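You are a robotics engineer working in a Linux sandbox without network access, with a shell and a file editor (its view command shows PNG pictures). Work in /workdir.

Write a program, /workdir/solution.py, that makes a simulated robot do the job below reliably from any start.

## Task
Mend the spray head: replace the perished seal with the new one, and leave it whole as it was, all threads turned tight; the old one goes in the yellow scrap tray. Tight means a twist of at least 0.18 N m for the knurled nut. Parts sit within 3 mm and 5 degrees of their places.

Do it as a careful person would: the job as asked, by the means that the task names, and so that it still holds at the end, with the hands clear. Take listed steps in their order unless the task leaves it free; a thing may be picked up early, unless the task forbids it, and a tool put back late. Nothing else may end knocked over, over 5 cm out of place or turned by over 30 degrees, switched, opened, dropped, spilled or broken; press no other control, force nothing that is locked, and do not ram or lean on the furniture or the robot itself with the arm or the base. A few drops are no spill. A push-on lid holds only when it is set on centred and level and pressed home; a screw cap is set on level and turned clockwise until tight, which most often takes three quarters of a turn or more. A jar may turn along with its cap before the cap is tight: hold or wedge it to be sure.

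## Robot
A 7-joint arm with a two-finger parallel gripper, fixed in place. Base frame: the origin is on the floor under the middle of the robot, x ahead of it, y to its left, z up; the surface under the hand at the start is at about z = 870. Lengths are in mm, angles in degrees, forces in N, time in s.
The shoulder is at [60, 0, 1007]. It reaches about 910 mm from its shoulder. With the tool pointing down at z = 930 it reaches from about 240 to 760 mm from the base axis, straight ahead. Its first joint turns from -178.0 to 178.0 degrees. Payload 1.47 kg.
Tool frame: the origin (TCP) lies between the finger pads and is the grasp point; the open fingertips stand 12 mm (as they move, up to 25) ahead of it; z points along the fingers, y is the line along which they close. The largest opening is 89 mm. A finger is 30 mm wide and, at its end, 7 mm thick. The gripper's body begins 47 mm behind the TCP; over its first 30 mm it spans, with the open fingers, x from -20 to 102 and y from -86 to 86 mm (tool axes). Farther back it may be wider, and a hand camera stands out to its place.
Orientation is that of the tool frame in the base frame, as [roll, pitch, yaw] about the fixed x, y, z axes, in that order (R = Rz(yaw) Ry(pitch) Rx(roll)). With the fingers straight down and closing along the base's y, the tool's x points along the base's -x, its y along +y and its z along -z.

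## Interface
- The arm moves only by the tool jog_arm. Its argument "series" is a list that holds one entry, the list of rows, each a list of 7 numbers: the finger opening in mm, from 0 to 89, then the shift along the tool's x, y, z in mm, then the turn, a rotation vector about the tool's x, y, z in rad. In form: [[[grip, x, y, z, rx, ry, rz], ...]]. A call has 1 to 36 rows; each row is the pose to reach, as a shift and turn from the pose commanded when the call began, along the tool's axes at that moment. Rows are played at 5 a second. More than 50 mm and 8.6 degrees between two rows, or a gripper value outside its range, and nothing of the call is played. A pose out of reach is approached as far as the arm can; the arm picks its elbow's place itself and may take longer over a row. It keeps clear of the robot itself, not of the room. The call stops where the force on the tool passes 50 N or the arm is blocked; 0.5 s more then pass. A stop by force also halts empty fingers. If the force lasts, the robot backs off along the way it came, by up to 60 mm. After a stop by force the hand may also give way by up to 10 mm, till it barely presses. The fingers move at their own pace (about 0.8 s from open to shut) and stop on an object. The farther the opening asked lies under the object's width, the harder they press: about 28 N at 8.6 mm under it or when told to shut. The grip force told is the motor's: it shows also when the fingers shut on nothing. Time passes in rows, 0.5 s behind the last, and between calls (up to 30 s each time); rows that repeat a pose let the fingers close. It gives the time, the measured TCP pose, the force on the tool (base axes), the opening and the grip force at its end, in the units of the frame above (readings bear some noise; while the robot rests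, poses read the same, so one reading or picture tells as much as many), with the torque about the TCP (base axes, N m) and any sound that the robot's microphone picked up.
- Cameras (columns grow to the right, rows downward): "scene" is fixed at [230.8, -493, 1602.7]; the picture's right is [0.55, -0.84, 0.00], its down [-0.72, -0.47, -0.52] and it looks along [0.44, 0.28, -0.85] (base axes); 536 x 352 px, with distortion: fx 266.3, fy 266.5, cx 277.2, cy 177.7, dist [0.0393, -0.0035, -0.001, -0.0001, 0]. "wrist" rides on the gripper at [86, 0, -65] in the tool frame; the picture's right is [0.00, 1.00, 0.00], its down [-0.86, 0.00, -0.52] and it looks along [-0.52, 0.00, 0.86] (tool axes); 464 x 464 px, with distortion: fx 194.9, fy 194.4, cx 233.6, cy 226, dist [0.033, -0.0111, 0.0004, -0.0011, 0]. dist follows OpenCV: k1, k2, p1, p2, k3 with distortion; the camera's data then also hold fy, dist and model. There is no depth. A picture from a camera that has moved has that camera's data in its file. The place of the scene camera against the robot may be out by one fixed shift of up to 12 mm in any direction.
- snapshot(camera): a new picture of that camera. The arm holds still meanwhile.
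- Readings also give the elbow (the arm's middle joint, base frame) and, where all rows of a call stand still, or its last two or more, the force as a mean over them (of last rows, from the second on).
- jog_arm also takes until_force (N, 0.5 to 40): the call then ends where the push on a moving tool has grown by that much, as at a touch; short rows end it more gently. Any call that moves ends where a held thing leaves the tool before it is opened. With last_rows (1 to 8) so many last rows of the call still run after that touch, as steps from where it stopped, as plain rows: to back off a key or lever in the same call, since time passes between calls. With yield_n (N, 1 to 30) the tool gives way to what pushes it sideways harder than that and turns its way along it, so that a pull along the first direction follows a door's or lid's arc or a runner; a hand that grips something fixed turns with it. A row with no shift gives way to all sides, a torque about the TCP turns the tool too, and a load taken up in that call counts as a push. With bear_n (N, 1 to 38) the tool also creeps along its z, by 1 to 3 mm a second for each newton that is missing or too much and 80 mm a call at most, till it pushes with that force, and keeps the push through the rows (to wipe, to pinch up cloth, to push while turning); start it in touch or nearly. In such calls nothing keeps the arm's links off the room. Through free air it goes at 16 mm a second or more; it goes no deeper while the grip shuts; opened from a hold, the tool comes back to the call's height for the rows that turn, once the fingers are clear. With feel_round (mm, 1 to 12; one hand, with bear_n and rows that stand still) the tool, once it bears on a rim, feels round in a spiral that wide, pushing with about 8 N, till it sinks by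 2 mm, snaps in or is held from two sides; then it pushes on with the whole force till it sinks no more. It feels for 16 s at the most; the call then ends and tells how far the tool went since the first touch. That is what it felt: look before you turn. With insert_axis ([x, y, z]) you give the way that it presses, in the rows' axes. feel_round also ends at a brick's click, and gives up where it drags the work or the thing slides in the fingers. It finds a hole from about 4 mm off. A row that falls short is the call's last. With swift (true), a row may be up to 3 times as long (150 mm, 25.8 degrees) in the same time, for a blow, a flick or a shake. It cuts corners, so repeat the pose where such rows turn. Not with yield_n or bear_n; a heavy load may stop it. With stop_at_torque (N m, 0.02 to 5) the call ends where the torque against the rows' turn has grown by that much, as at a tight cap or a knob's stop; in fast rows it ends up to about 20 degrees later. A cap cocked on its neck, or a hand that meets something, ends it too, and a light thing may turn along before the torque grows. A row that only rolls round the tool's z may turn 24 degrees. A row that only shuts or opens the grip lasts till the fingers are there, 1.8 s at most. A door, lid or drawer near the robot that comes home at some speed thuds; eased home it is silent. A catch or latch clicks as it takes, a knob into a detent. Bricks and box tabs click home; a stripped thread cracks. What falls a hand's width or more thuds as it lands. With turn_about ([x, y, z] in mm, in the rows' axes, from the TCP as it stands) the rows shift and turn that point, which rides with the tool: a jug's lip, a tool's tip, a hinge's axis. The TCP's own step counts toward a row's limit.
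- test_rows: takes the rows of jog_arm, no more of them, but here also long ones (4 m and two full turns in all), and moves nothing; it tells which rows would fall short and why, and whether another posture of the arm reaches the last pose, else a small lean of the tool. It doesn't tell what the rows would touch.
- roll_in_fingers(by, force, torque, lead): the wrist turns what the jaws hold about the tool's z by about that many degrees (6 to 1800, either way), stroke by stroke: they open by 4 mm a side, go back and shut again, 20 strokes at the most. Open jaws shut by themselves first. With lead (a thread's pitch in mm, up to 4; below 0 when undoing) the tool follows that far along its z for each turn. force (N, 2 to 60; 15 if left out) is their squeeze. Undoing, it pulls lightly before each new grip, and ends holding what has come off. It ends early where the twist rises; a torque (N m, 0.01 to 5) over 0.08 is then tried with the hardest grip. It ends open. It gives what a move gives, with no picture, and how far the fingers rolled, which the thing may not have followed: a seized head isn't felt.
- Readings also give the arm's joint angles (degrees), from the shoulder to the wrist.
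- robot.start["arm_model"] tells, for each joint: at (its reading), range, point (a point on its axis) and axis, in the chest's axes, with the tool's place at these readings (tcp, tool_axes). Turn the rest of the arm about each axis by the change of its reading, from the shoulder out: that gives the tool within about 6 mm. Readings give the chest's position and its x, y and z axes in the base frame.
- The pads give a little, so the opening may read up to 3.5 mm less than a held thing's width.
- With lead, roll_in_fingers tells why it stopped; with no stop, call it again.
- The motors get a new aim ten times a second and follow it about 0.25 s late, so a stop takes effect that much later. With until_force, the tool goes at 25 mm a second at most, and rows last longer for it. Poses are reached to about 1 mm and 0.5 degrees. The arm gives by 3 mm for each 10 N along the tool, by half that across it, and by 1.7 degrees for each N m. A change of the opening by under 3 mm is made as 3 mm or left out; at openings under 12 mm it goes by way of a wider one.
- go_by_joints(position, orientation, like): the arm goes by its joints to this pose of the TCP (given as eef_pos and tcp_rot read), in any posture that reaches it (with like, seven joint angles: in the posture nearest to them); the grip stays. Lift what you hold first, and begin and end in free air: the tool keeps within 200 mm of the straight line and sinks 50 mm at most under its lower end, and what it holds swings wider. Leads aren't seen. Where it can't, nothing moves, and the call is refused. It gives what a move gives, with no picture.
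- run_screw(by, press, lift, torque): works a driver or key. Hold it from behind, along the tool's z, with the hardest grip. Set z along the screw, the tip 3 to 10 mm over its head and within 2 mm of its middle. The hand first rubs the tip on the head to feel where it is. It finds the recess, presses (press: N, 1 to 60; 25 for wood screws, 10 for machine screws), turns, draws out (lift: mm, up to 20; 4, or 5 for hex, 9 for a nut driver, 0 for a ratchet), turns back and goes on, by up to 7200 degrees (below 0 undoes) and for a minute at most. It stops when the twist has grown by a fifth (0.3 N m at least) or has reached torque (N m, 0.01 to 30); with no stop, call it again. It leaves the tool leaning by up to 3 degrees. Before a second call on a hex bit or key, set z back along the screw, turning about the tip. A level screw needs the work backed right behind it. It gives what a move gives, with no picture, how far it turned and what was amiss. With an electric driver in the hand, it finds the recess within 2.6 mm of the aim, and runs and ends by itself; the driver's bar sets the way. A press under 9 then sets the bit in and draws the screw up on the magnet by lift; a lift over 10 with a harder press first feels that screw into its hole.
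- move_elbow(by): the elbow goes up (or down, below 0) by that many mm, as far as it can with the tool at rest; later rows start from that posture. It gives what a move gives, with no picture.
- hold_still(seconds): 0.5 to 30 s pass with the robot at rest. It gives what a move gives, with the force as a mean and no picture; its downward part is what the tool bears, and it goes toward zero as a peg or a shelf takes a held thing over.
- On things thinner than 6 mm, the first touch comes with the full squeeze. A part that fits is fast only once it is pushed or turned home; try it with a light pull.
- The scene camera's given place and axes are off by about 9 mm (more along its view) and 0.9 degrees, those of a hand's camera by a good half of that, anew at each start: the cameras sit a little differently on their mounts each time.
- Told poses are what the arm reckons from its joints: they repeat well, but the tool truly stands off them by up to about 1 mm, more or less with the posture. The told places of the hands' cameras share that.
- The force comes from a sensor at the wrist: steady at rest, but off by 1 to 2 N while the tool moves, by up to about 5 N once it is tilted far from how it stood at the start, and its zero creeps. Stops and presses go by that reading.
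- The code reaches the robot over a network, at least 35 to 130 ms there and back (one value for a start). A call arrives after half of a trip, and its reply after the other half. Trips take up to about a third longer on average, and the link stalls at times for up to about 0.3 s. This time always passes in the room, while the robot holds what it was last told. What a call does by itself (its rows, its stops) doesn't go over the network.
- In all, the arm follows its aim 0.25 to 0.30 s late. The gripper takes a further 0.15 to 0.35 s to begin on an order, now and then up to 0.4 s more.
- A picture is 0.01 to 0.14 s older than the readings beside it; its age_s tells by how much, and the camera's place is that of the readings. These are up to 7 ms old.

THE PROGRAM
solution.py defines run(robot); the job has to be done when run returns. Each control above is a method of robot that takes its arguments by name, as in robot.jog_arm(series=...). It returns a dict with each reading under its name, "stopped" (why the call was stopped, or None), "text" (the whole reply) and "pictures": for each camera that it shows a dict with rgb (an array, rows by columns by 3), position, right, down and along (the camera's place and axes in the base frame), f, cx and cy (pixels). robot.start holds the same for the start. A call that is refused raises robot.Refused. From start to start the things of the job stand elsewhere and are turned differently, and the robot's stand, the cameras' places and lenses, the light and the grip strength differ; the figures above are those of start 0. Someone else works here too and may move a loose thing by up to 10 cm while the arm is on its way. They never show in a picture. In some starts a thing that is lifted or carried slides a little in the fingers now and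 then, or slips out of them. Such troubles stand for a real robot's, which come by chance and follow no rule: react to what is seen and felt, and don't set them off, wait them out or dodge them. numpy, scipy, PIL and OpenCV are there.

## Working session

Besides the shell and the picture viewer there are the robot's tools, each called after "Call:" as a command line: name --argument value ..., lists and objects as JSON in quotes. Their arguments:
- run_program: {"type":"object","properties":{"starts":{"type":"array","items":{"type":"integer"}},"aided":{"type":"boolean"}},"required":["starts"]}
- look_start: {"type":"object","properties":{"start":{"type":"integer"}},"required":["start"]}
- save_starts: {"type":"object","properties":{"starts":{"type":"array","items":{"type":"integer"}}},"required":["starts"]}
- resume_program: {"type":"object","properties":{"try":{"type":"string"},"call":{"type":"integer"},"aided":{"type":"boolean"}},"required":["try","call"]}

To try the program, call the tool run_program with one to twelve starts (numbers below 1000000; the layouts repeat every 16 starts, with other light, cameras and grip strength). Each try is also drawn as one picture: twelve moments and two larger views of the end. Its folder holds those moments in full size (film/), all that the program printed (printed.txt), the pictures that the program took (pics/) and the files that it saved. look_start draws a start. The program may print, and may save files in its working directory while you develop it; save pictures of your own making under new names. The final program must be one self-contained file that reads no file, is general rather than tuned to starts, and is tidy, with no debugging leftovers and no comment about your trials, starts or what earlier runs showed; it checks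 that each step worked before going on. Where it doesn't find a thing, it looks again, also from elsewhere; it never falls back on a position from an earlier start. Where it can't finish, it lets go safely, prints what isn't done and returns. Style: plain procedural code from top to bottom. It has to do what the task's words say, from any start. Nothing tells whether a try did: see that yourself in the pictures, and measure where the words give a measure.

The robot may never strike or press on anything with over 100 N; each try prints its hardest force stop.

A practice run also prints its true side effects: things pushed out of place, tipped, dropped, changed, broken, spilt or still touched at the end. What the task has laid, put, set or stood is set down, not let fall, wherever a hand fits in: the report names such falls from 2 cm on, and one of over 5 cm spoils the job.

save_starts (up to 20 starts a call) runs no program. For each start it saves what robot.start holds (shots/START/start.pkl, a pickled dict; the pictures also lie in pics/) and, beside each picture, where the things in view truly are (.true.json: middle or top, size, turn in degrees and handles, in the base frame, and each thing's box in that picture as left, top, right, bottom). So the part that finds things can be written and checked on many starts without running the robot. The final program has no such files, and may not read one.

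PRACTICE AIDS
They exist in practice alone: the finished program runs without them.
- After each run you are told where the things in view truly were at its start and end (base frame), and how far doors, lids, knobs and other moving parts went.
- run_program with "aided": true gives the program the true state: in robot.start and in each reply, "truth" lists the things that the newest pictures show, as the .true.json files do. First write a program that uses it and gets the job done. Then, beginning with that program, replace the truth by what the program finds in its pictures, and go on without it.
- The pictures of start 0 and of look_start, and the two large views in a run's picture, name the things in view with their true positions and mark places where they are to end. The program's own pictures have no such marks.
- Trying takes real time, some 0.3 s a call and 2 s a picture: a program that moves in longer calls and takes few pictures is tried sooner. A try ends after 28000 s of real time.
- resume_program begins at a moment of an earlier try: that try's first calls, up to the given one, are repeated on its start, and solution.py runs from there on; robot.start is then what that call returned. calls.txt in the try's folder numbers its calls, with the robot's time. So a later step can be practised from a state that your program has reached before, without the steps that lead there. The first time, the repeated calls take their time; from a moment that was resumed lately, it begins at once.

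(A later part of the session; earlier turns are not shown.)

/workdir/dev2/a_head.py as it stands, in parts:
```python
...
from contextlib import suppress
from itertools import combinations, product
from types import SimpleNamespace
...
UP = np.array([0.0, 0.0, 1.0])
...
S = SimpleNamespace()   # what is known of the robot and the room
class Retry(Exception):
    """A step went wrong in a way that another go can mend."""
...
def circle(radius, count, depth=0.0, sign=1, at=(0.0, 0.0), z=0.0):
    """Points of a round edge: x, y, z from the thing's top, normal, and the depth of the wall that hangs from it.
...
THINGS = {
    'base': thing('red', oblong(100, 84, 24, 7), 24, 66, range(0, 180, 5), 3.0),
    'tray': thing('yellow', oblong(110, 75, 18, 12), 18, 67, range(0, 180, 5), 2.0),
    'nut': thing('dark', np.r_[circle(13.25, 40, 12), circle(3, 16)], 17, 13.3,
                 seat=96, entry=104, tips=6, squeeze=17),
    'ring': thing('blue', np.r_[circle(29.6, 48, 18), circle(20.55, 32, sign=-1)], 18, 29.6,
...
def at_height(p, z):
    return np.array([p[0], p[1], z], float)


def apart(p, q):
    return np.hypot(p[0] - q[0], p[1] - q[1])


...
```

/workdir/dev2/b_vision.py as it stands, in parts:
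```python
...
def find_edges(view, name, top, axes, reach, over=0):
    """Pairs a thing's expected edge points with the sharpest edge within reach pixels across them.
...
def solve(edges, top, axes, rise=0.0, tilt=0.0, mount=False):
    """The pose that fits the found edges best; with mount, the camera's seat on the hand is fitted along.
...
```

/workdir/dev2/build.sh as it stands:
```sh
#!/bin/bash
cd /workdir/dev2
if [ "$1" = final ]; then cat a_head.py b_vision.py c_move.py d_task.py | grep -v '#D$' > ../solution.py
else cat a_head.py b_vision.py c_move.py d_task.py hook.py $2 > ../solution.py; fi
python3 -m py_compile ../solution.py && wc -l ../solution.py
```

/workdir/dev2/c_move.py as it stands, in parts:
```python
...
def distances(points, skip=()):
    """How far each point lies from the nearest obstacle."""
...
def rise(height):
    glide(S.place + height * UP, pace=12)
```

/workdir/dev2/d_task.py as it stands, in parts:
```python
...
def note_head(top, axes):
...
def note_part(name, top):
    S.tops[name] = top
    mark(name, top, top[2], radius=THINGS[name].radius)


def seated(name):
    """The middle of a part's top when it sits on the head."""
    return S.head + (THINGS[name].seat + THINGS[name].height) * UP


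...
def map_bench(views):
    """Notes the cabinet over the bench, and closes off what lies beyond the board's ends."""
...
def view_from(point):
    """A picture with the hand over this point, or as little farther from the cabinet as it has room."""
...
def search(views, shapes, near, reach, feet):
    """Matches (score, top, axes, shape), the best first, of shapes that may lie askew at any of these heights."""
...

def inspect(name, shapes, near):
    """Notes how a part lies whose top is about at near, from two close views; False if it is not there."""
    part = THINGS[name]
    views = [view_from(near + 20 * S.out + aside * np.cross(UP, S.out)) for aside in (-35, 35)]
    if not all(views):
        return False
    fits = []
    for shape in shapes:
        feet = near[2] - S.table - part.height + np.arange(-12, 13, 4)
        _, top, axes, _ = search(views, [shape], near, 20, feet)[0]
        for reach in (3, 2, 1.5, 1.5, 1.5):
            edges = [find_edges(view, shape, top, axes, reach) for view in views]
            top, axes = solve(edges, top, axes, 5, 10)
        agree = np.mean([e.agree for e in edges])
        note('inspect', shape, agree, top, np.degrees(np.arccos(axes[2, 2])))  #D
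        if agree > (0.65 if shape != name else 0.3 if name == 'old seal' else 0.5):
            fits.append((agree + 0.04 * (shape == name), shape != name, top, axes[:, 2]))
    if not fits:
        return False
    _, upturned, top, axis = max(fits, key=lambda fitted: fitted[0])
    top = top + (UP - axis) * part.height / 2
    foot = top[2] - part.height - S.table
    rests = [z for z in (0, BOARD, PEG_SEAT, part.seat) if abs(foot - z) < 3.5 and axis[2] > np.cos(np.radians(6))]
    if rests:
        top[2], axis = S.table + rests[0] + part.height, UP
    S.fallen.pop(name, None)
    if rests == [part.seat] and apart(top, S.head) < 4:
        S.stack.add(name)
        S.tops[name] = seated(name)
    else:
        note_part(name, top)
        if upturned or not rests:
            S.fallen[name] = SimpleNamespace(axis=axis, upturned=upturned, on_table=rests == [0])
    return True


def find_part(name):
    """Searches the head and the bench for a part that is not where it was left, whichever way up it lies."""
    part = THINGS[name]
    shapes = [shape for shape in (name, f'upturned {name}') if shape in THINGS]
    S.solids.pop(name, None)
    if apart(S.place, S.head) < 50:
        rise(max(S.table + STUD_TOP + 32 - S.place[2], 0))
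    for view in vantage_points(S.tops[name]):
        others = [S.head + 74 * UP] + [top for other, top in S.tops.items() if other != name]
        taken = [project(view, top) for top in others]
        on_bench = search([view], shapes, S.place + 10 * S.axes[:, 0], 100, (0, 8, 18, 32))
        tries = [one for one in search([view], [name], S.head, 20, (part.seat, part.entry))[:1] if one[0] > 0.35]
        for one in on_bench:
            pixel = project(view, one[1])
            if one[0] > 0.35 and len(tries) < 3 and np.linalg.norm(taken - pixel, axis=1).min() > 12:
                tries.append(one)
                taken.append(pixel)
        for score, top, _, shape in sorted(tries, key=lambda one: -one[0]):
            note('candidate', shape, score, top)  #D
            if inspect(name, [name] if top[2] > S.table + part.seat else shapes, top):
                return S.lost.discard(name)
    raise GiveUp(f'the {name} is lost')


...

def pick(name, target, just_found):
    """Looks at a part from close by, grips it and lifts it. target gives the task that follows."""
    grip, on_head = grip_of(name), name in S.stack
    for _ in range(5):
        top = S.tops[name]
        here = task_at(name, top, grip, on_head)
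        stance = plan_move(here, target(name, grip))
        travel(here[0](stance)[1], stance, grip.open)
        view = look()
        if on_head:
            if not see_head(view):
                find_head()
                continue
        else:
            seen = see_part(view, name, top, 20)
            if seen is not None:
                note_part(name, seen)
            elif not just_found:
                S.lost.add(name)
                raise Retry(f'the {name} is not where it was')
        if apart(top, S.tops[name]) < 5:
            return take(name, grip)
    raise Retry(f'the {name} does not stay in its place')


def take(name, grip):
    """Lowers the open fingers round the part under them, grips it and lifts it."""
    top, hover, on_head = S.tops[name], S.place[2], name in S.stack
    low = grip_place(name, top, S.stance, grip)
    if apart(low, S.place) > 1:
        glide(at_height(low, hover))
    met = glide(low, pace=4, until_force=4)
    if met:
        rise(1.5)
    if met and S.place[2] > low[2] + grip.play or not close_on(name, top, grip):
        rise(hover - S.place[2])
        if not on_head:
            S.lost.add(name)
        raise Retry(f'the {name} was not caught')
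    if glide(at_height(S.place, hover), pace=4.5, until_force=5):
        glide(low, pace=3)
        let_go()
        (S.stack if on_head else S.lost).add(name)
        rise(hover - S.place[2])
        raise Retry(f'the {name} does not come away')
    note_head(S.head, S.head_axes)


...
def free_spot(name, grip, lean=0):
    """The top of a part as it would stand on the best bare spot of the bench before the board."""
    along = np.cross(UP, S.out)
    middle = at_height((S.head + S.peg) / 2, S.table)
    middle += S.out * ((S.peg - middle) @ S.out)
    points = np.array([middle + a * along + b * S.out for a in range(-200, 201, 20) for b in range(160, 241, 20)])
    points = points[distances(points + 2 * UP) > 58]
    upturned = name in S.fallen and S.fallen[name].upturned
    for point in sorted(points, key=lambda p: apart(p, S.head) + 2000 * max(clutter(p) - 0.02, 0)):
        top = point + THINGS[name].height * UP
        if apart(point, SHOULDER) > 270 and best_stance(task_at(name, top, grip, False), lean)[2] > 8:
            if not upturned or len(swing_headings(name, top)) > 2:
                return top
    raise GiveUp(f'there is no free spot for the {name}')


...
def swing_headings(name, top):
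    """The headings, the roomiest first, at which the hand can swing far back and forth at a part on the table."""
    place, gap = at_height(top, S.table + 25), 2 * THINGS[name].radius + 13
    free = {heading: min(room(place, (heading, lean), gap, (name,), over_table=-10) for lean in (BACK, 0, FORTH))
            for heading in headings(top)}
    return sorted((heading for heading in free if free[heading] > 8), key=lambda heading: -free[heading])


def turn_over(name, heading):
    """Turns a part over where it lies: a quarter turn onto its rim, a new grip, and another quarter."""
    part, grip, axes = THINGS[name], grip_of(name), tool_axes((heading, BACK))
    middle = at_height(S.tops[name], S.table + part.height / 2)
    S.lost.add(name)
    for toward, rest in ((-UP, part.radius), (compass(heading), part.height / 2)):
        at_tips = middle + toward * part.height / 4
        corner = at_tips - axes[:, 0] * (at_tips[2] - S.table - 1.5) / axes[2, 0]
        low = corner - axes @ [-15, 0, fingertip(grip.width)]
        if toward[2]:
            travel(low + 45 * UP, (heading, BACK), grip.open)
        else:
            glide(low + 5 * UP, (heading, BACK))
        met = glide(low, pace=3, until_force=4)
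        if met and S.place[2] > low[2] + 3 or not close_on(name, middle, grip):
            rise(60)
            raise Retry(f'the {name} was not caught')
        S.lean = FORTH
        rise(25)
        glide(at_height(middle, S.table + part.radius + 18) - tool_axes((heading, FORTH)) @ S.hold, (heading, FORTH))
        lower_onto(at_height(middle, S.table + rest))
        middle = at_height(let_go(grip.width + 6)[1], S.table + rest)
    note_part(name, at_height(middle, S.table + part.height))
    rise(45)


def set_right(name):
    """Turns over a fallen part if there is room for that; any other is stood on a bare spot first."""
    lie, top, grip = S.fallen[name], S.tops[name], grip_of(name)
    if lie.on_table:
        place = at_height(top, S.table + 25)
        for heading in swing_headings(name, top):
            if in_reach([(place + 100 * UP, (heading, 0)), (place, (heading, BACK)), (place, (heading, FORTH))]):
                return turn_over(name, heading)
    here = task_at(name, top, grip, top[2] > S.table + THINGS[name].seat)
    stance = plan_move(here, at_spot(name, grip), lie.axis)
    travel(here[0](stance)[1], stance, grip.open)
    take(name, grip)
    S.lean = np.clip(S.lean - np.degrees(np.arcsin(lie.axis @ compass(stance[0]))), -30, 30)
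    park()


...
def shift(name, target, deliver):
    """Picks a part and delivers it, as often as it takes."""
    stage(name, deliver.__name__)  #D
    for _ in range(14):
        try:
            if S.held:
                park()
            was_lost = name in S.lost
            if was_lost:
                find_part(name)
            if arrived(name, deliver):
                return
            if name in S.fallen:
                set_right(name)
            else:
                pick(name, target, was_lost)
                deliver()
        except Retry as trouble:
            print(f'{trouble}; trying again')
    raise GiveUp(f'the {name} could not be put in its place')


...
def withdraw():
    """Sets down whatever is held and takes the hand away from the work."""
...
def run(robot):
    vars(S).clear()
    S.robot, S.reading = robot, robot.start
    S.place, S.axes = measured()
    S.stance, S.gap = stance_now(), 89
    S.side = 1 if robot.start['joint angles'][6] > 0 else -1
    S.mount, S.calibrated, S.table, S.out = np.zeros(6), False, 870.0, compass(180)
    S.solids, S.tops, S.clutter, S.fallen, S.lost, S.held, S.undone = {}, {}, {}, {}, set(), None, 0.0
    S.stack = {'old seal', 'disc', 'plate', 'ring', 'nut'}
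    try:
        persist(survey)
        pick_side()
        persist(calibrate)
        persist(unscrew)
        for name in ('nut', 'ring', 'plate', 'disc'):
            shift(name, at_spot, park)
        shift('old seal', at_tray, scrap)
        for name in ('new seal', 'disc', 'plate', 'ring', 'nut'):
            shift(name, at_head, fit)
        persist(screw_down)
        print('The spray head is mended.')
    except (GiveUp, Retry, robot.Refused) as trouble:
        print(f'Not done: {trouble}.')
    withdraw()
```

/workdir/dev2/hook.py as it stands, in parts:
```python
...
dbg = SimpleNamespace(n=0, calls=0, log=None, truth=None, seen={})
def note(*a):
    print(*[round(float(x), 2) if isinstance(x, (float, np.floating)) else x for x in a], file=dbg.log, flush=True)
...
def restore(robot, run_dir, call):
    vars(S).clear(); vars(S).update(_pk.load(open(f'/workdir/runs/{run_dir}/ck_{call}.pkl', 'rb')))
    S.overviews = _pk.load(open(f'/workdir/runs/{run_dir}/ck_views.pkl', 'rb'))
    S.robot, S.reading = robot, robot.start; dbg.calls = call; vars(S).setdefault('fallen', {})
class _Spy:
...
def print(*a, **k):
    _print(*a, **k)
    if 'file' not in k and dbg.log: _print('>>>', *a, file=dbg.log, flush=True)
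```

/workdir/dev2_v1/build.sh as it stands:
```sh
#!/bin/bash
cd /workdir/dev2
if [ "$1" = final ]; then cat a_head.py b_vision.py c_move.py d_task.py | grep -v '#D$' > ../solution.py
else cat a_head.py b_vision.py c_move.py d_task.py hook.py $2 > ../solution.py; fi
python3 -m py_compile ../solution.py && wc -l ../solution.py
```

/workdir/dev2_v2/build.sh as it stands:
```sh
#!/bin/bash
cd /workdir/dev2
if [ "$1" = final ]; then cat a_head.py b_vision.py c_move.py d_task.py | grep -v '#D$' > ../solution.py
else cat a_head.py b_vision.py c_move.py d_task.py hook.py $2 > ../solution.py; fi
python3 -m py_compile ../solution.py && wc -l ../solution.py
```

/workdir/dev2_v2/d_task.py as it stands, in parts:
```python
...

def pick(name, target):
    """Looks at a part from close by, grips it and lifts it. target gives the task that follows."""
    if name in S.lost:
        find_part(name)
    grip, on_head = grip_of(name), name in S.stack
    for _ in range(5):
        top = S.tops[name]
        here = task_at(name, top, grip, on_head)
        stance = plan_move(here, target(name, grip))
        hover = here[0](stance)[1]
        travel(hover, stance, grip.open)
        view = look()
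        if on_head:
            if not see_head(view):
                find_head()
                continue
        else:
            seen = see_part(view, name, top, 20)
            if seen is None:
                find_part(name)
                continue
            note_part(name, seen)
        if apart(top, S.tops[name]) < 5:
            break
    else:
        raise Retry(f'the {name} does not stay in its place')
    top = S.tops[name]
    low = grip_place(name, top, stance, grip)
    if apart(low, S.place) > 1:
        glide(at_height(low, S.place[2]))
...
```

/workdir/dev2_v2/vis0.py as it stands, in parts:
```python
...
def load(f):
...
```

```bash
cd /workdir; grep -v '^  #' runs/025_start107/log.txt | grep -v "^travel\|^dab\|^head\|pic " | cut -c1-150 | head -90; grep -n -B14 -A3 "was not caught" runs/025_start107/log.txt | dev2/lg 150
```

```text
===== disc fit after call 135
stance [508.0, 0.0] room 33.24
      TRUE spray head (555.0, 64.0, 926.0, -107.0, 0)
      TRUE new seal (590.0, -89.0, 891.0, -90.0, 0)
      TRUE swirl disc (419.0, -116.0, 874.0, -133.0, 0)
      TRUE spray plate (378.0, 123.0, 880.0, -102.0, 0)
      TRUE guard ring (419.0, -17.0, 879.0, -117.0, 0)
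      TRUE scrap tray (555.0, -166.0, 887.0, -90.0, 0)
      TRUE repair board (555.0, -1.0, 882.0, -90.0, 0)
      TRUE steel parts dish (450.0, -300.0, 891.0, -90.0, 0)
part disc 0.85 0.99 [-0.08 -0.03  0.  ]
INJECT disc [ 465.84  -56.21 1021.69]
>>> the disc slipped out of the fingers; trying again
      TRUE swirl disc (448.0, -82.0, 874.0, -138.0, 0)
      TRUE knurled nut (419.0, 63.0, 878.0, 10.0, 0)
      TRUE perished seal (555.0, 63.0, 944.0, -107.0, 0)
candidate upturned disc 0.8 [447.57 -82.65 877.78]
inspect disc 1.0 [449.78 -83.65 875.06] 2.25
inspect upturned disc 0.99 [448.85 -83.26 876.64] 2.96
stance [514.0, 0.0] room 13.09
      TRUE swirl disc (394.0, -94.0, 874.0, -139.0, 0)
part disc 0.13 0.15 [ 18.4  -11.53   0.  ]
>>> the disc was not caught; trying again
      TRUE swirl disc (382.0, -97.0, 874.0, -139.0, 0)
candidate upturned disc 0.82 [379.72 -95.14 885.78]
inspect disc 0.98 [382.58 -98.14 876.44] 2.75
inspect upturned disc 0.96 [382.05 -97.78 877.28] 1.93
stance [509.0, 0.0] room 21.16
part disc 0.85 0.99 [-0.05 -0.06  0.  ]
      TRUE swirl disc (555.0, 63.0, 984.0, -114.0, 0)
held disc 0.85 0.96 [ 0.59 -1.15 -0.  ] free 0.97 [-1.02 -1.23  1.57] [-0.24 -0.28]
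fitted off disc 0.2
      TRUE swirl disc (556.0, 63.0, 952.0, -115.0, 0)
part disc 0.69 0.85 [ 0.62 -0.29  0.  ]
===== plate fit after call 176
stance [539.0, 0.0] room 13.9
part plate 0.64 0.95 [-0.21 -0.    0.  ]
INJECT plate [ 472.18   90.52 1021.73]
>>> the plate slipped out of the fingers; trying again
      TRUE spray plate (430.0, 101.0, 880.0, -101.0, 0)
candidate plate 0.5 [430.31 100.17 889.78]
inspect plate 0.85 [430.85 100.55 888.61] 0.42
inspect upturned plate 0.43 [431.21 100.17 888.26] 2.61
stance [397.0, 0.0] room 4.54
part plate 0.52 0.88 [-1.62  0.31  0.  ]
      TRUE spray plate (555.0, 62.0, 989.0, 35.0, 0)
held plate 0.66 0.95 [ 0.69 -1.04 -0.  ] free 0.95 [-0.31 -1.11  0.9 ] [-0.04  0.11]
fitted off plate 0.3
      TRUE spray plate (555.0, 64.0, 950.0, 35.0, 0)
part plate 0.48 0.88 [0.   0.33 0.  ]
===== ring fit after call 215
stance [520.0, 0.0] room 23.57
part ring 0.7 0.96 [0.32 0.04 0.  ]
INJECT ring [ 487.     39.03 1021.78]
>>> the ring slipped out of the fingers; trying again
      TRUE guard ring (446.0, 28.0, 879.0, -108.0, 0)
      TRUE knurled nut (418.0, 66.0, 878.0, 20.0, 0)
candidate ring 0.78 [446.41  27.37 887.78]
inspect ring 0.76 [445.92  27.02 888.3 ] 1.29
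inspect upturned ring 0.41 [447.21  26.15 890.74] 7.39
stance [523.0, 0.0] room 9.74
part ring 0.7 0.88 [-0.2  -0.31  0.  ]
      TRUE guard ring (556.0, 62.0, 989.0, -98.0, 0)
held ring 0.63 0.95 [-1.22 -1.83  0.  ] free 0.82 [-0.38 -1.48 -0.81] [-0.04  0.66]
fitted off ring 0.72
      TRUE guard ring (555.0, 63.0, 955.0, -101.0, 0)
part ring 0.74 0.97 [-0.22 -0.03  0.  ]
===== nut fit after call 247
stance [536.0, 0.0] room 40.79
part nut 0.87 1.0 [-1.52  3.05  0.  ]
INJECT nut [ 486.84   63.78 1021.75]
>>> the nut slipped out of the fingers; trying again
      TRUE knurled nut (438.0, 83.0, 881.0, 14.0, 44)
candidate nut 0.78 [431.09  83.2  894.78]
inspect nut 0.81 [433.19  83.93 886.65] 32.19
inspect upturned nut 0.84 [430.63  84.92 889.82] 37.52
stance [518.0, 0.0] room 34.3
      TRUE knurled nut (419.0, 63.0, 878.0, 2.0, 0)
candidate nut 0.84 [419.58  61.87 886.78]
inspect nut 1.0 [420.61  62.15 885.2 ] 1.8
inspect upturned nut 0.91 [418.02  62.43 889.85] 11.99
stance [536.0, 0.0] room 40.79
part nut 0.87 1.0 [-1.04 -0.22  0.  ]
      TRUE knurled nut (556.0, 62.0, 995.0, -1.0, 1)
held nut 0.63 0.78 [-0.63 -1.14 -0.  ] free 0.96 [-3.42 -1.36  2.77] [ 0.86 -0.4 ]
fitted off nut -0.19
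      TRUE knurled nut (555.0, 64.0, 974.0, -1.0, 0)
>>> t 504.9 real 393 cpu 74
34-  #147 268.4 2 g70  [427.8, -118.3, 1030.9] F [-0.3, -0.3, -1.2] T 0.01 g 70.3 0.0  
35-#148 pic 4
36-inspect disc 1.0 [449.78 -83.65 875.06] 2.25
37-inspect upturned disc 0.99 [448.85 -83.26 876.64] 2.96
38-stance [514.0, 0.0] room 13.09
39-travel 0 needed 9.3 has 25.2
40-  #149 272.9 4 g50  [450.4, -84.1, 927.3] F [0.2, -0.2, 0.0] T 0.01 g 50.4 0.1  
41-#150 pic 5
42-      TRUE swirl disc (394.0, -94.0, 874.0, -139.0, 0)
43-part disc 0.13 0.15 [ 18.4  -11.53   0.  ]
44-  #151 275.4 9 g50 u4 [449.6, -83.2, 895.0] F [-0.1, 0.1, -0.4] T 0.0 g 50.4 0.1  
45-  #152 276.6 1 g31  [449.8, -83.4, 896.1] F [-0.4, 0.0, -0.3] T 0.02 g 31.1 0.1  
46-  #153 277.8 1 g50  [449.8, -83.4, 896.1] F [-0.2, 0.0, -0.5] T 0.01 g 50.4 0.1  
47-  #154 279.0 3 g50  [449.6, -83.6, 927.2] F [-0.2, 0.3, -0.5] T 0.0 g 50.4 0.0  
48:>>> the disc was not caught; trying again
49-travel 0 needed 9.3 has 25.2
50-  #155 280.4 4 g70  [409.2, -83.5, 1031.5] F [-0.4, 0.4, 0.1] T 0.0 g 70.3 0.1  
51-#156 pic 6
```

```bash
cd /workdir/dev2; cat > ed.py <<'E'
def sub(s,old,new,n=1):
    assert s.count(old)>=1,old
    return s.replace(old,new) if n==0 else s.replace(old,new,n)
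def between(s,a,b,new):
    i=s.index(a); j=s.index(b,i); return s[:i]+new+s[j:]
E
python3 - <<'E'
exec(open('ed.py').read())
d=open('d_task.py').read()
d=between(d,"def inspect(","def find_part(",'''def inspect(name, shapes, near):
    """How a part lies whose top is about at near, from two close views: its middle, axis and shape, or None."""
    part = THINGS[name]
    views = [view_from(near + 20 * S.out + aside * np.cross(UP, S.out)) for aside in (-45, 45)]
    feet = near[2] - S.table - part.height + np.arange(-12, 13, 4)
    best = (-1, None)
    for shape in shapes if all(views) else ():
        _, top, axes, _ = search(views, [shape], near, 20, feet)[0]
        for reach in (3, 2, 1.5, 1.5, 1.5):
            edges = [find_edges(view, shape, top, axes, reach) for view in views]
            top, axes = solve(edges, top, axes, 5, 10)
        agree = np.mean([e.agree for e in edges]) - 0.17 * (THINGS[shape].colour == 'level')
        merit = agree - 0.3 * np.hypot(*axes[:2, 2])
        note('inspect', shape, agree, top, np.degrees(np.arccos(axes[2, 2])))  #D
        if agree > (0.3 if name == 'old seal' else 0.5) and merit > best[0]:
            best = (merit, (top - axes[:, 2] * part.height / 2, axes[:, 2], shape))
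    return best[1]


def note_found(name, middle, axis, shape):
    """Notes a part as seated on the head, as standing on the table, or else as fallen."""
    part = THINGS[name]
    foot, level = middle[2] - part.height / 2 - S.table, axis[2] > np.cos(np.radians(6))
    S.lost.discard(name)
    S.fallen.pop(name, None)
    if level and abs(foot - part.seat) < 4 and apart(middle, S.head) < 4:
        S.stack.add(name)
        S.tops[name] = seated(name)
        return
    on_table = level and foot < 4
    note_part(name, at_height(middle, S.table + part.height + (0 if on_table else foot)))
    if shape != name or not on_table or any(apart(middle, place) < 5 for place in S.shunned):
        S.fallen[name] = SimpleNamespace(axis=axis, upturned=shape != name, on_table=on_table)


''')
d=sub(d,'''            if inspect(name, [name] if top[2] > S.table + part.seat else shapes, top):
                return S.lost.discard(name)
''','''            seen = inspect(name, [name] if top[2] > S.table + part.seat else shapes, top)
            if seen:
                return note_found(name, *seen)
''')
d=sub(d,"def pick(name, target, just_found):",'''def missed(name, how):
    """The Retry for a part that was not to be had. Off the head, it is then looked for anew."""
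    if name not in S.stack:
        S.lost.add(name)
        S.shunned.append(S.tops[name])
    return Retry(f'the {name} {how}')


def pick(name, target):''')
d=sub(d,'''            if seen is not None:
                note_part(name, seen)
            elif not just_found:
                S.lost.add(name)
                raise Retry(f'the {name} is not where it was')
''','''            if seen is None:
                raise missed(name, 'is not seen where it was')
            note_part(name, seen)
''')
d=sub(d,'''        if not on_head:
            S.lost.add(name)
        raise Retry(f'the {name} was not caught')
''','''        raise missed(name, 'was not caught')
''')
d=sub(d,'''        (S.stack if on_head else S.lost).add(name)
        rise(hover - S.place[2])
        raise Retry(f'the {name} does not come away')
''','''        if on_head:
            S.stack.add(name)
        rise(hover - S.place[2])
        raise missed(name, 'does not come away')
''')
d=sub(d,"    points = points[distances(points + 2 * UP) > 58]\n","    points = [p for p in points[distances(points + 2 * UP) > 58] if all(apart(p, q) > 30 for q in S.shunned)]\n")
d=sub(d,"    if lie.on_table:\n","    if lie.upturned and lie.on_table:\n")
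d=sub(d,'''            was_lost = name in S.lost
            if was_lost:
''','''            if name in S.lost:
''')
d=sub(d,"pick(name, target, was_lost)","pick(name, target)")
d=sub(d,"    S.solids, S.tops, S.clutter, S.fallen, S.lost, S.held, S.undone = {}, {}, {}, {}, set(), None, 0.0\n","    S.solids, S.tops, S.clutter, S.held, S.undone = {}, {}, {}, None, 0.0\n    S.lost, S.fallen, S.shunned = set(), {}, []\n")
d=sub(d,'''            rise(60)
            raise Retry(f'the {name} was not caught')''','''            rise(60)
            raise missed(name, 'was not caught')''')
open('d_task.py','w').write(d)
h=open('hook.py').read()
h=sub(h,"vars(S).setdefault('fallen', {})","vars(S).setdefault('fallen', {}); vars(S).setdefault('shunned', [])")
open('hook.py','w').write(h)
a=open('a_head.py').read()
a=sub(a,"import combinations, product","import product"); open('a_head.py','w').write(a)
E
cat > x_r2.py <<'E'
# turn each parked part over (as if upturned), then let the recovery find it upturned and turn it back
def _run(robot):
    restore(robot, '023_start107', 135)
    note_head(S.head, S.head_axes); map_bench([])
    try:
        for name in ('disc', 'plate', 'ring', 'nut'):
            note('FLIP', name)
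            S.fallen[name] = SimpleNamespace(axis=UP, upturned=True, on_table=True)
            note('headings', swing_headings(name, S.tops[name]))
            try:
                set_right(name)
            except Retry as e:
                print('rig', e)
            shift(name, at_head, fit)
    except (GiveUp, Retry) as e:
        print('Not done', e)
    withdraw()
E
./build.sh dev "x_r2.py"
```

```text
1505 ../solution.py
```

Call:
resume_program --try "023_start107" --call 135 --aided true

```text
start 107: the program ran to its end; ended at 676 s after 261 calls; force stops 0; side effects: none; picture: runs/026_start107/film.png
truly, at the start (base frame, mm): spray head middle [555.0, 65.0, 926.0], turned -107.0 degrees; new seal middle [590.0, -88.0, 891.0], turned -90.0 degrees; spray plate middle [555.0, 65.0, 950.0], turned -107.0 degrees; guard ring middle [555.0, 65.0, 955.0], turned -107.0 degrees; knurled nut middle [555.0, 65.0, 968.0], turned -107.0 degrees; yellow scrap tray top [555.0, -165.0, 882.0], turned -90.0 degrees; spray head leaflet middle [449.0, 438.0, 1003.0], turned -98.0 degrees
truly, at the end (base frame, mm): spray head middle [555.0, 64.0, 926.0], turned -107.0 degrees; new seal middle [590.0, -89.0, 891.0], turned -90.0 degrees; spray plate middle [556.0, 64.0, 950.0], turned -108.0 degrees; guard ring middle [555.0, 63.0, 955.0], turned -105.0 degrees; knurled nut middle [555.0, 64.0, 974.0], turned 16.0 degrees; yellow scrap tray top [555.0, -166.0, 882.0], turned -90.0 degrees; repair board middle [555.0, -1.0, 882.0], turned -90.0 degrees; scrap tray middle [555.0, -166.0, 887.0], turned -90.0 degrees; laundry plug fuse drawer middle [770.0, 90.0, 1030.0], slid to -0.0 (shut 0.0, open 135.0); urn lid knob drawer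 middle [770.0, 90.0, 1115.0], slid to 0.0 (shut 0.0, open 135.0); peeler control knob drawer middle [770.0, 90.0, 1200.0], slid to 0.0 (shut 0.0, open 135.0); laundry control knob drawer middle [770.0, -90.0, 1030.0], slid to 0.0 (shut 0.0, open 135.0); urn control knob drawer middle [770.0, -90.0, 1115.0], slid to -0.0 (shut 0.0, open 135.0); peeler hose tail drawer middle [770.0, -90.0, 1200.0], slid to 0.0 (shut 0.0, open 135.0); laundry sealing ring drawer middle [770.0, 270.0, 1030.0], slid to 0.0 (shut 0.0, open 135.0); urn sealing ring drawer middle [770.0, 270.0, 1115.0], slid to 0.0 (shut 0.0, open 135.0)
truly, parts that move: laundry control knob drawer slides from 0 (shut) to 135 (open) mm: 0 at the start, 0 to 0 on the way, 0 at the end; laundry table foot drawer slides from 0 (shut) to 135 (open) mm: 0 at the start, 0 to 0 on the way, 0 at the end; urn control knob drawer slides from 0 (shut) to 135 (open) mm: -0 at the start, -0 to -0 on the way, -0 at the end; laundry plug fuse drawer slides from 0 (shut) to 135 (open) mm: -0 at the start, -0 to -0 on the way, -0 at the end; urn plug fuse drawer slides from 0 (shut) to 135 (open) mm: 0 at the start, 0 to 0 on the way, 0 at the end; peeler hose tail drawer slides from 0 (shut) to 135 (open) mm: 0 at the start, 0 to 0 on the way, 0 at the end; urn lid knob drawer slides from 0 (shut) to 135 (open) mm: 0 at the start, 0 to 0 on the way, 0 at the end; peeler table foot drawer slides from 0 (shut) to 135 (open) mm: 0 at the start, 0 to 0 on the way, 0 at the end
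the disc is not seen where it was; trying again
rig the ring was not caught
the ring was not caught; trying again
the ring was not caught; trying again
the ring slipped out of the fingers; trying again
the ring was not caught; trying again
the ring slipped out of the fingers; trying again
t 676.4 real 682 cpu 88
```

```bash
cd /workdir; grep -v '^  #' runs/026_start107/log.txt | grep -v "^travel\|^dab\|^head \|pic " | cut -c1-130 | head -120; grep -A22 "FLIP ring" runs/026_start107/log.txt | dev2/lg 150 | tail -14
```

```text
FLIP disc
headings [np.float64(395.91095570294493), np.float64(391.91095570294493), np.float64(399.91095570294493), np.float64(387.910955702
===== disc fit after call 152
      TRUE spray head (555.0, 64.0, 926.0, -107.0, 0)
      TRUE new seal (590.0, -89.0, 891.0, -90.0, 0)
      TRUE swirl disc (420.0, -118.0, 874.0, 21.0, 180)
      TRUE spray plate (378.0, 123.0, 880.0, -102.0, 0)
      TRUE guard ring (419.0, -17.0, 879.0, -117.0, 0)
      TRUE knurled nut (419.0, 63.0, 878.0, 10.0, 0)
      TRUE perished seal (555.0, 63.0, 944.0, -107.0, 0)
      TRUE scrap tray (555.0, -166.0, 887.0, -90.0, 0)
      TRUE steel parts dish (450.0, -300.0, 891.0, -90.0, 0)
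      TRUE repair board (555.0, -1.0, 882.0, -90.0, 0)
candidate upturned disc 0.79 [ 414.85 -115.83  885.78]
inspect disc 0.22 [ 417.41 -107.58  874.9 ] 2.46
inspect upturned disc 0.83 [ 420.2  -118.76  876.98] 1.5
      TRUE swirl disc (420.0, -119.0, 874.0, -129.0, 0)
candidate upturned disc 0.79 [ 415.17 -117.38  885.78]
inspect disc 0.99 [ 420.52 -120.55  876.4 ] 2.7
inspect upturned disc 0.83 [ 419.88 -120.21  877.28] 1.87
stance [508.0, 0.0] room 35.45
      TRUE swirl disc (363.0, -83.0, 874.0, -124.0, 0)
part disc 0.04 0.0 [0. 7. 0.]
>>> the disc is not seen where it was; trying again
candidate upturned disc 0.85 [360.15 -82.85 885.78]
inspect disc 0.99 [363.23 -83.98 877.2 ] 2.73
inspect upturned disc 0.79 [362.56 -83.63 878.12] 1.64
stance [511.0, 0.0] room 19.2
part disc 0.82 1.0 [ 0.12 -0.53  0.  ]
      TRUE swirl disc (554.0, 62.0, 984.0, -101.0, 0)
held disc 0.84 0.96 [-0.15 -1.27  0.  ] free 0.96 [-1.08 -1.32  0.94] [-0.24 -0.25]
fitted off disc -0.3
      TRUE swirl disc (555.0, 64.0, 952.0, -101.0, 0)
part disc 0.63 0.81 [-0.39  0.48  0.  ]
FLIP plate
headings []
stance [539.0, 0.0] room 13.06
===== plate fit after call 219
      TRUE spray plate (380.0, -97.0, 880.0, -132.0, 0)
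candidate plate 0.4 [379.38 -97.37 889.78]
inspect plate 0.82 [380.14 -98.05 888.69] 1.1
inspect upturned plate 0.2 [382.4  -98.97 886.18] 17.85
stance [509.0, 0.0] room 17.64
part plate 0.67 0.96 [-0.79  0.11  0.  ]
      TRUE spray plate (556.0, 62.0, 989.0, -108.0, 0)
held plate 0.61 0.95 [-0.59 -0.94 -0.  ] free 0.95 [-1.25 -0.99  0.58] [-0.3  -0.22]
fitted off plate 0.4
      TRUE spray plate (556.0, 64.0, 950.0, -108.0, 0)
part plate 0.48 0.88 [0.69 0.05 0.  ]
FLIP ring
headings [np.float64(491.1074335042214), np.float64(487.1074335042214), np.float64(495.1074335042214), np.float64(483.107433504221
>>> rig the ring was not caught
===== ring fit after call 252
candidate ring 0.73 [419.45 -17.41 887.78]
inspect ring 0.82 [419.23 -17.92 887.17] 1.16
inspect upturned ring 0.51 [420.77 -17.59 889.22] 7.93
stance [523.0, 0.0] room 11.78
>>> the ring was not caught; trying again
candidate ring 0.73 [418.67 -19.2  887.78]
inspect ring 0.91 [419.69 -19.38 885.76] 0.86
inspect upturned ring 0.53 [420.9  -19.2  888.28] 7.7
stance [523.0, 0.0] room 11.78
>>> the ring was not caught; trying again
candidate ring 0.74 [418.39 -19.6  887.78]
inspect ring 0.87 [419.21 -19.44 886.74] 0.98
inspect upturned ring 0.54 [420.78 -19.04 888.71] 8.07
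stance [523.0, 0.0] room 11.78
>>> the ring slipped out of the fingers; trying again
      TRUE guard ring (419.0, -18.0, 879.0, -119.0, 0)
candidate ring 0.73 [418.96 -17.88 887.78]
inspect ring 0.88 [420.11 -18.95 886.  ] 0.97
inspect upturned ring 0.54 [421.24 -19.18 888.41] 7.34
stance [523.0, 0.0] room 11.78
>>> the ring was not caught; trying again
candidate ring 0.73 [418.71 -19.12 887.78]
inspect ring 0.84 [419.28 -19.73 886.84] 1.0
inspect upturned ring 0.54 [420.7  -19.57 888.97] 7.76
stance [523.0, 0.0] room 11.78
>>> the ring slipped out of the fingers; trying again
      TRUE guard ring (418.0, -58.0, 879.0, -125.0, 0)
candidate ring 0.74 [418.4  -58.9  887.78]
inspect ring 0.79 [417.69 -59.11 888.69] 1.07
inspect upturned ring 0.53 [419.63 -58.68 889.94] 8.27
stance [513.0, 0.0] room 46.82
part ring 0.7 0.94 [ 0.46 -0.43  0.  ]
      TRUE guard ring (555.0, 62.0, 990.0, -105.0, 1)
held ring 0.61 0.88 [-1.08 -1.09  0.  ] free 0.9 [-1.01 -1.05  0.02] [-0.36  0.74]
fitted off ring -0.16
      TRUE guard ring (555.0, 63.0, 955.0, -106.0, 0)
part ring 0.74 0.94 [-0.39 -0.29  0.  ]
FLIP nut
headings [np.float64(483.7810888784699), np.float64(487.7810888784699)]
===== nut fit after call 348
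      TRUE knurled nut (420.0, 62.0, 878.0, 49.0, 180)
candidate upturned nut 0.85 [419.51  61.29 886.78]
inspect nut 0.92 [421.43  61.14 881.91] 15.12
inspect upturned nut 1.0 [420.19  61.02 885.71] 0.22
      TRUE knurled nut (420.0, 61.0, 878.0, 19.0, 0)
candidate nut 0.84 [419.5   60.11 886.78]
inspect nut 1.0 [420.92  59.99 885.94] 1.96
inspect upturned nut 0.92 [418.7   60.36 889.8 ] 12.64
stance [535.0, 0.0] room 40.79
part nut 0.86 1.0 [-0.25 -0.34  0.  ]
      TRUE knurled nut (555.0, 63.0, 994.0, 16.0, 0)
held nut 0.64 0.91 [-0.17 -1.08  0.  ] free 0.93 [-2.36 -1.14  2.24] [0.84 0.43]
fitted off nut -0.3
      TRUE knurled nut (555.0, 64.0, 974.0, 16.0, 0)
>>> t 676.4 real 682 cpu 88
  #252 473.4 6 g72  [427.0, -26.2, 955.6] F [0.0, -0.9, -0.3] T -0.07 g 72.1 0.0  
>>> rig the ring was not caught
===== ring fit after call 252
travel 0 needed 9.3 has 26.46
  #253 476.0 10 g70  [379.8, -18.2, 1031.4] F [0.0, -0.6, 0.1] T 0.02 g 68.9 0.2  
#254 pic 20
candidate ring 0.73 [419.45 -17.41 887.78]
travel 0 needed 9.3 has 96.7
  #255 479.4 2 g70  [399.1, 28.2, 1032.0] F [0.0, -0.4, 0.0] T 0.02 g 68.9 0.1  
#256 pic 21
travel 0 needed 9.3 has 96.5
  #257 480.7 3 g70  [400.4, -63.2, 1032.2] F [0.0, -0.7, 0.1] T 0.02 g 68.9 0.0  
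#258 pic 22
inspect ring 0.82 [419.23 -17.92 887.17] 1.16
```

```bash
cd /workdir; awk '/FLIP ring/,/FLIP nut/' runs/026_start107/log.txt | grep -A2 " 1 g53" | dev2/lg 170 | head -30; awk '/FLIP disc/,/===== disc/' runs/026_start107/log.txt | cut -c1-200; grep -h "g56" runs/022_start105/log.txt | dev2/lg 120 | head -8
```

```text
  #250 470.4 1 g53  [427.5, -26.7, 895.2] F [0.2, -1.2, 1.1] T -0.05 g 53.9 0.6  
  #251 471.6 1 g72  [427.5, -26.7, 895.2] F [0.2, -0.7, -0.4] T -0.03 g 72.1 0.2  
  #252 473.4 6 g72  [427.0, -26.2, 955.6] F [0.0, -0.9, -0.3] T -0.07 g 72.1 0.0  
--
  #261 486.2 1 g53  [419.7, -18.4, 898.2] F [0.1, -0.7, 1.3] T 0.03 g 53.9 1.4  
  #262 487.6 1 g72  [419.8, -18.5, 897.5] F [0.0, -0.5, 0.2] T 0.01 g 72.4 0.0  
  #263 488.8 3 g72  [419.6, -18.1, 930.2] F [0.2, -0.7, -0.1] T 0.01 g 72.4 0.1  
--
  #272 500.4 1 g53  [420.4, -19.0, 898.2] F [-0.2, -0.6, 0.7] T 0.02 g 51.4 1.4  
  #273 501.8 1 g72  [420.4, -19.0, 898.1] F [-0.2, -0.5, -0.1] T 0.01 g 72.4 0.0  
  #274 502.9 3 g72  [420.2, -19.0, 929.8] F [0.0, -0.6, 0.1] T 0.02 g 72.4 0.2  
--
  #283 515.2 1 g53  [419.4, -19.6, 897.9] F [0.0, -0.4, 0.6] T 0.02 g 53.5 2.1  
  #284 517.4 8 g53 u5 [419.5, -19.8, 929.4] F [0.1, -0.6, -0.2] T 0.01 g 53.2 0.5  
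>>> the ring slipped out of the fingers; trying again
--
  #293 529.4 1 g53  [420.4, -19.2, 898.1] F [0.1, -0.9, 0.8] T 0.01 g 53.5 0.9  
  #294 530.6 1 g72  [420.4, -19.2, 898.0] F [0.1, -0.6, 0.1] T 0.01 g 72.4 0.0  
  #295 531.8 3 g72  [419.6, -19.2, 929.3] F [0.2, -0.5, 0.0] T 0.01 g 72.4 0.0  
--
  #304 543.6 1 g53  [419.6, -19.5, 897.7] F [-0.1, -0.5, 1.2] T 0.01 g 54.2 2.1  
  #305 545.8 8 g53 u5 [419.4, -19.7, 929.9] F [-0.1, -0.6, 0.0] T 0.0 g 53.9 1.7  
travel 0 needed 9.3 has 40.24
FLIP disc
headings [np.float64(395.91095570294493), np.float64(391.91095570294493), np.float64(399.91095570294493), np.float64(387.91095570294493), np.float64(403.91095570294493), np.float64(383.91095570294493)
travel 0 needed 9.3 has 28.72
  #137 243.1 17 g52  [410.5, -124.4, 941.6] e [ 0.6  0.3 -0.3] [-0.1 -0.   0.1] F [-0.2, 0.4, -0.1] T -0.05 g 51.4 0.0 J [-22, -22, -23, 155, 64, 55, -124]  
  #138 246.7 15 g52 u4 [410.4, -124.3, 896.5] e [ 0.5  0.4 -0.4] [-0.  -0.1  0. ] F [-0.3, 0.0, 0.2] T -0.02 g 51.4 0.0 J [-20, -14, -26, 156, 71, 54, -135]  
  #139 248.7 1 g31  [410.3, -124.3, 896.5] e [ 0.3  0.3 -0.3] [-0.1 -0.1  0.1] F [-0.2, 0.1, 0.2] T -0.03 g 38.1 16.2 J [-20, -14, -26, 156, 71, 54, -135]  
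  #140 249.9 3 g31  [409.8, -124.2, 921.5] e [-0.3  0.3 -0.2] [-0.1 -0.1  0. ] F [-0.3, 0.0, -0.3] T -0.03 g 38.1 16.8 J [-21, -19, -24, 156, 66, 54, -129]  
  #141 253.0 12 g31  [438.6, -104.8, 919.1] e [ 0.4 -0.6  0.1] [-0.1  0.1 -0.3] F [-0.4, -0.1, -0.6] T 0.01 g 38.1 16.8 J [-25, 9, 23, 116, -23, 84, -30]  
  #142 254.4 4 g31 u3 [438.1, -104.8, 904.0] e [-0.1 -0.6  0. ] [ 0.1 -0.  -0.3] F [-0.2, -0.4, -0.7] T 0.0 g 38.1 16.7 J [-25, 10, 22, 117, -23, 82, -29]  
  #143 256.1 8 g31 u3 [438.7, -103.9, 901.2] e [0.5 0.4 0. ] [ 0.1 -0.  -0.3] F [-0.1, 0.0, 0.0] T 0.03 g 38.1 16.6 J [-25, 10, 22, 117, -24, 82, -29] stopped in row 6: the force on the tool changed b
  #144 257.2 1 g45  [438.6, -104.0, 901.2] e [0.3 0.2 0. ] [ 0.1 -0.  -0.2] F [-0.2, -0.1, -0.5] T 0.02 g 45.1 0.0 J [-25, 10, 22, 117, -24, 82, -29]  
  #145 260.4 13 g45  [401.8, -129.5, 902.0] e [-1.   0.4  0.1] [-0.3  0.1  0.2] F [-0.2, 0.1, -0.1] T -0.03 g 45.1 0.0 J [-20, -16, -28, 156, 68, 55, -134]  
  #146 261.4 2 g45 u4 [402.8, -130.0, 897.1] e [-0.  -0.1  0.2] [-0.3  0.  -0. ] F [-0.3, 0.1, 0.0] T -0.04 g 45.1 0.0 J [-20, -15, -28, 156, 69, 55, -135]  
  #147 263.2 1 g31  [402.8, -130.1, 897.2] e [-0.  -0.2  0.2] [ 0.3  0.  -0.3] F [-0.5, 0.4, 0.3] T -0.06 g 38.1 16.1 J [-20, -14, -28, 156, 68, 55, -135]  
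  #148 264.4 3 g31  [402.5, -129.9, 922.0] e [-0.3  0.1 -0. ] [ 0.1  0.  -0.3] F [-0.4, 0.3, -0.6] T -0.06 g 38.1 16.3 J [-21, -19, -27, 156, 64, 55, -129]  
  #149 267.7 13 g31  [426.6, -112.5, 929.3] e [-0.2  0.1  0.3] [-0.2 -0.2 -0.1] F [-0.2, 0.0, -0.6] T 0.01 g 38.1 16.9 J [-26, 6, 23, 118, -23, 84, -31]  
  #150 270.2 8 g31 u3 [426.3, -112.6, 898.5] e [-0.5 -0.  -0. ] [ 0.1  0.2 -0.1] F [0.0, 0.0, 0.1] T 0.02 g 38.1 16.5 J [-26, 8, 22, 120, -24, 80, -30] stopped in row 8: the force on the tool changed 
  #151 271.4 1 g45  [426.2, -112.6, 898.5] e [-0.4 -0.  -0. ] [ 0.   0.1 -0.1] F [-0.2, 0.1, -0.2] T 0.03 g 45.1 0.0 J [-26, 8, 22, 120, -24, 80, -30]  
  #152 272.8 4 g45  [426.8, -112.3, 944.0] e [0.3 0.3 0.5] [ 0.1  0.3 -0.1] F [-0.1, 0.2, -0.2] T 0.03 g 45.1 0.1 J [-26, 5, 22, 116, -22, 86, -33]  
===== disc fit after call 152
  #94 200.1 1 g56  [617.7, -91.0, 973.2] F [0.4, 0.2, 0.6] T 0.01 g 58.9 8.0  
  #95 202.3 8 g56 u5 [617.3, -90.7, 1007.3] F [0.0, 0.7, -0.1] T 0.0 g 58.9 8.3  
  #96 203.3 1 g56  [617.7, -90.8, 1021.5] F [0.0, 0.5, 0.3] T 0.0 g 58.9 7.8  
  #97 205.1 5 g56  [459.4, -40.4, 1021.4] F [0.2, 0.2, 0.1] T 0.0 g 58.9 8.4  
  #98 206.3 3 g56  [460.2, -41.3, 928.9] F [0.0, 0.6, 0.5] T 0.0 g 58.9 8.7  
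  #100 208.6 8 g56 u3 [460.6, -40.9, 900.3] F [0.1, 0.5, 0.4] T 0.0 g 58.9 8.1  
  #101 210.4 8 g56 u3 [460.2, -41.3, 897.6] F [-0.1, 0.6, 0.9] T 0.01 g 58.9 8.1 stopped in row 6: the force on the tool
```

```bash
cd /workdir/dev2; python3 - <<'E'
exec(open('ed.py').read())
d=open('d_task.py').read()
d=between(d,"    if name in S.fallen:\n        return SimpleNamespace","    if name == 'ring' and name not in S.stack",'''    if name in S.fallen:
        squeeze = 44 if name == 'ring' else part.squeeze
        return SimpleNamespace(offset=0, width=width, play=width - squeeze + 1, open=width + 13, squeeze=squeeze,
                               release=width + 11, tips=part.tips, short=0)
''')
open('d_task.py','w').write(d)
E
cat > x_r2.py <<'E'
# turn each parked part over (as if upturned), then let the recovery find it upturned and turn it back
_turn_over = turn_over
def turn_over(*a):
    dbg.turned = True
    return _turn_over(*a)
def _run(robot):
    restore(robot, '023_start107', 135)
    note_head(S.head, S.head_axes); map_bench([])
    try:
        for name in ('plate', 'ring'):
            note('FLIP', name); dbg.turned = False
            for _ in range(3):
                if name in S.lost: find_part(name)
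                S.fallen[name] = SimpleNamespace(axis=UP, upturned=True, on_table=True)
                try:
                    set_right(name)
                except Retry as e:
                    print('rig', e)
                if dbg.turned: break
            shift(name, at_head, fit)
    except (GiveUp, Retry) as e:
        print('Not done', e)
    withdraw()
E
./build.sh dev "x_r2.py"
```

```text
1512 ../solution.py
```

Call:
resume_program --try "023_start107" --call 135 --aided true

```text
start 107: the program ran to its end; ended at 245 s after 2 calls; force stops 0; side effects: none; picture: runs/027_start107/film.png
truly, at the start (base frame, mm): spray head middle [555.0, 65.0, 926.0], turned -107.0 degrees; new seal middle [590.0, -88.0, 891.0], turned -90.0 degrees; spray plate middle [555.0, 65.0, 950.0], turned -107.0 degrees; guard ring middle [555.0, 65.0, 955.0], turned -107.0 degrees; knurled nut middle [555.0, 65.0, 968.0], turned -107.0 degrees; yellow scrap tray top [555.0, -165.0, 882.0], turned -90.0 degrees; spray head leaflet middle [449.0, 438.0, 1003.0], turned -98.0 degrees
truly, at the end (base frame, mm): spray head middle [555.0, 64.0, 926.0], turned -107.0 degrees; new seal middle [590.0, -89.0, 891.0], turned -90.0 degrees; swirl disc middle [419.0, -116.0, 874.0], turned -133.0 degrees; spray plate middle [378.0, 123.0, 880.0], turned -102.0 degrees; guard ring middle [419.0, -17.0, 879.0], turned -117.0 degrees; knurled nut middle [419.0, 63.0, 878.0], turned 10.0 degrees; perished seal middle [555.0, 63.0, 944.0], turned -107.0 degrees; yellow scrap tray top [555.0, -166.0, 882.0], turned -90.0 degrees; steel parts dish middle [450.0, -300.0, 891.0], turned -90.0 degrees; scrap tray middle [555.0, -166.0, 887.0],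 turned -90.0 degrees; repair board middle [555.0, -1.0, 882.0], turned -90.0 degrees
truly, parts that move: laundry control knob drawer slides from 0 (shut) to 135 (open) mm: 0 at the start, 0 to 0 on the way, 0 at the end; laundry table foot drawer slides from 0 (shut) to 135 (open) mm: 0 at the start, 0 to 0 on the way, 0 at the end; urn control knob drawer slides from 0 (shut) to 135 (open) mm: -0 at the start, -0 to -0 on the way, -0 at the end; laundry plug fuse drawer slides from 0 (shut) to 135 (open) mm: -0 at the start, -0 to -0 on the way, -0 at the end; urn plug fuse drawer slides from 0 (shut) to 135 (open) mm: 0 at the start, 0 to 0 on the way, 0 at the end; peeler hose tail drawer slides from 0 (shut) to 135 (open) mm: 0 at the start, 0 to 0 on the way, 0 at the end; urn lid knob drawer slides from 0 (shut) to 135 (open) mm: 0 at the start, 0 to 0 on the way, 0 at the end
Not done there is no free spot for the plate
t 244.7 real 6 cpu 1
```

```bash
cd /workdir; grep -v '^  #' runs/027_start107/log.txt | grep -v "^travel\|^dab\|^head \|pic " | cut -c1-130 | head -120; grep -h " g44 " runs/027_start107/log.txt | dev2/lg 120 | head -30
```

```text
FLIP plate
>>> Not done there is no free spot for the plate
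>>> t 244.7 real 6 cpu 1
```

```bash
cd /workdir; python3 - <<'E'
import cv2,json,glob,numpy as np
ims=[]
for s in (1,2,7,0,12,11):
    f=glob.glob(f'shots/{s}/pics/*scene.png')[0]; im=cv2.imread(f); c=json.load(open(f[:-4]+'.json'))
    t={x['name']:x for x in json.load(open(f[:-4]+'.true.json'))}
    p=np.array(t['new seal']['centre']); h=np.array(t['spray head']['centre']); y=np.radians(t['new seal']['yaw'])
    a=np.array([np.cos(y),np.sin(y),0]); o=np.array([-a[1],a[0],0]); a*=np.sign((h-p)@a); o*=np.sign((np.array([60,0,0])-p)@o)
    m=p+a*((h-p)@a)/2; m[2]=870
    for i in range(-280,281,40):
        for j in range(160,321,40):
            q=m+i*a+j*o-np.array(c['position']); z=q@c['along']
            u=(int(c['cx']+c['f']*(q@c['right'])/z),int(c['cy']+c['f']*(q@c['down'])/z))
            cv2.circle(im,u,1,(0,255,0) if abs(i)<=200 and j<=240 else (255,0,255),-1)
    ims.append(im)
cv2.imwrite('view/a.png',np.vstack([np.hstack(ims[:3]),np.hstack(ims[3:])]))
E
```

```text
Traceback (most recent call last):
  File "<stdin>", line 5, in <module>
TypeError: string indices must be integers, not 'str'
```

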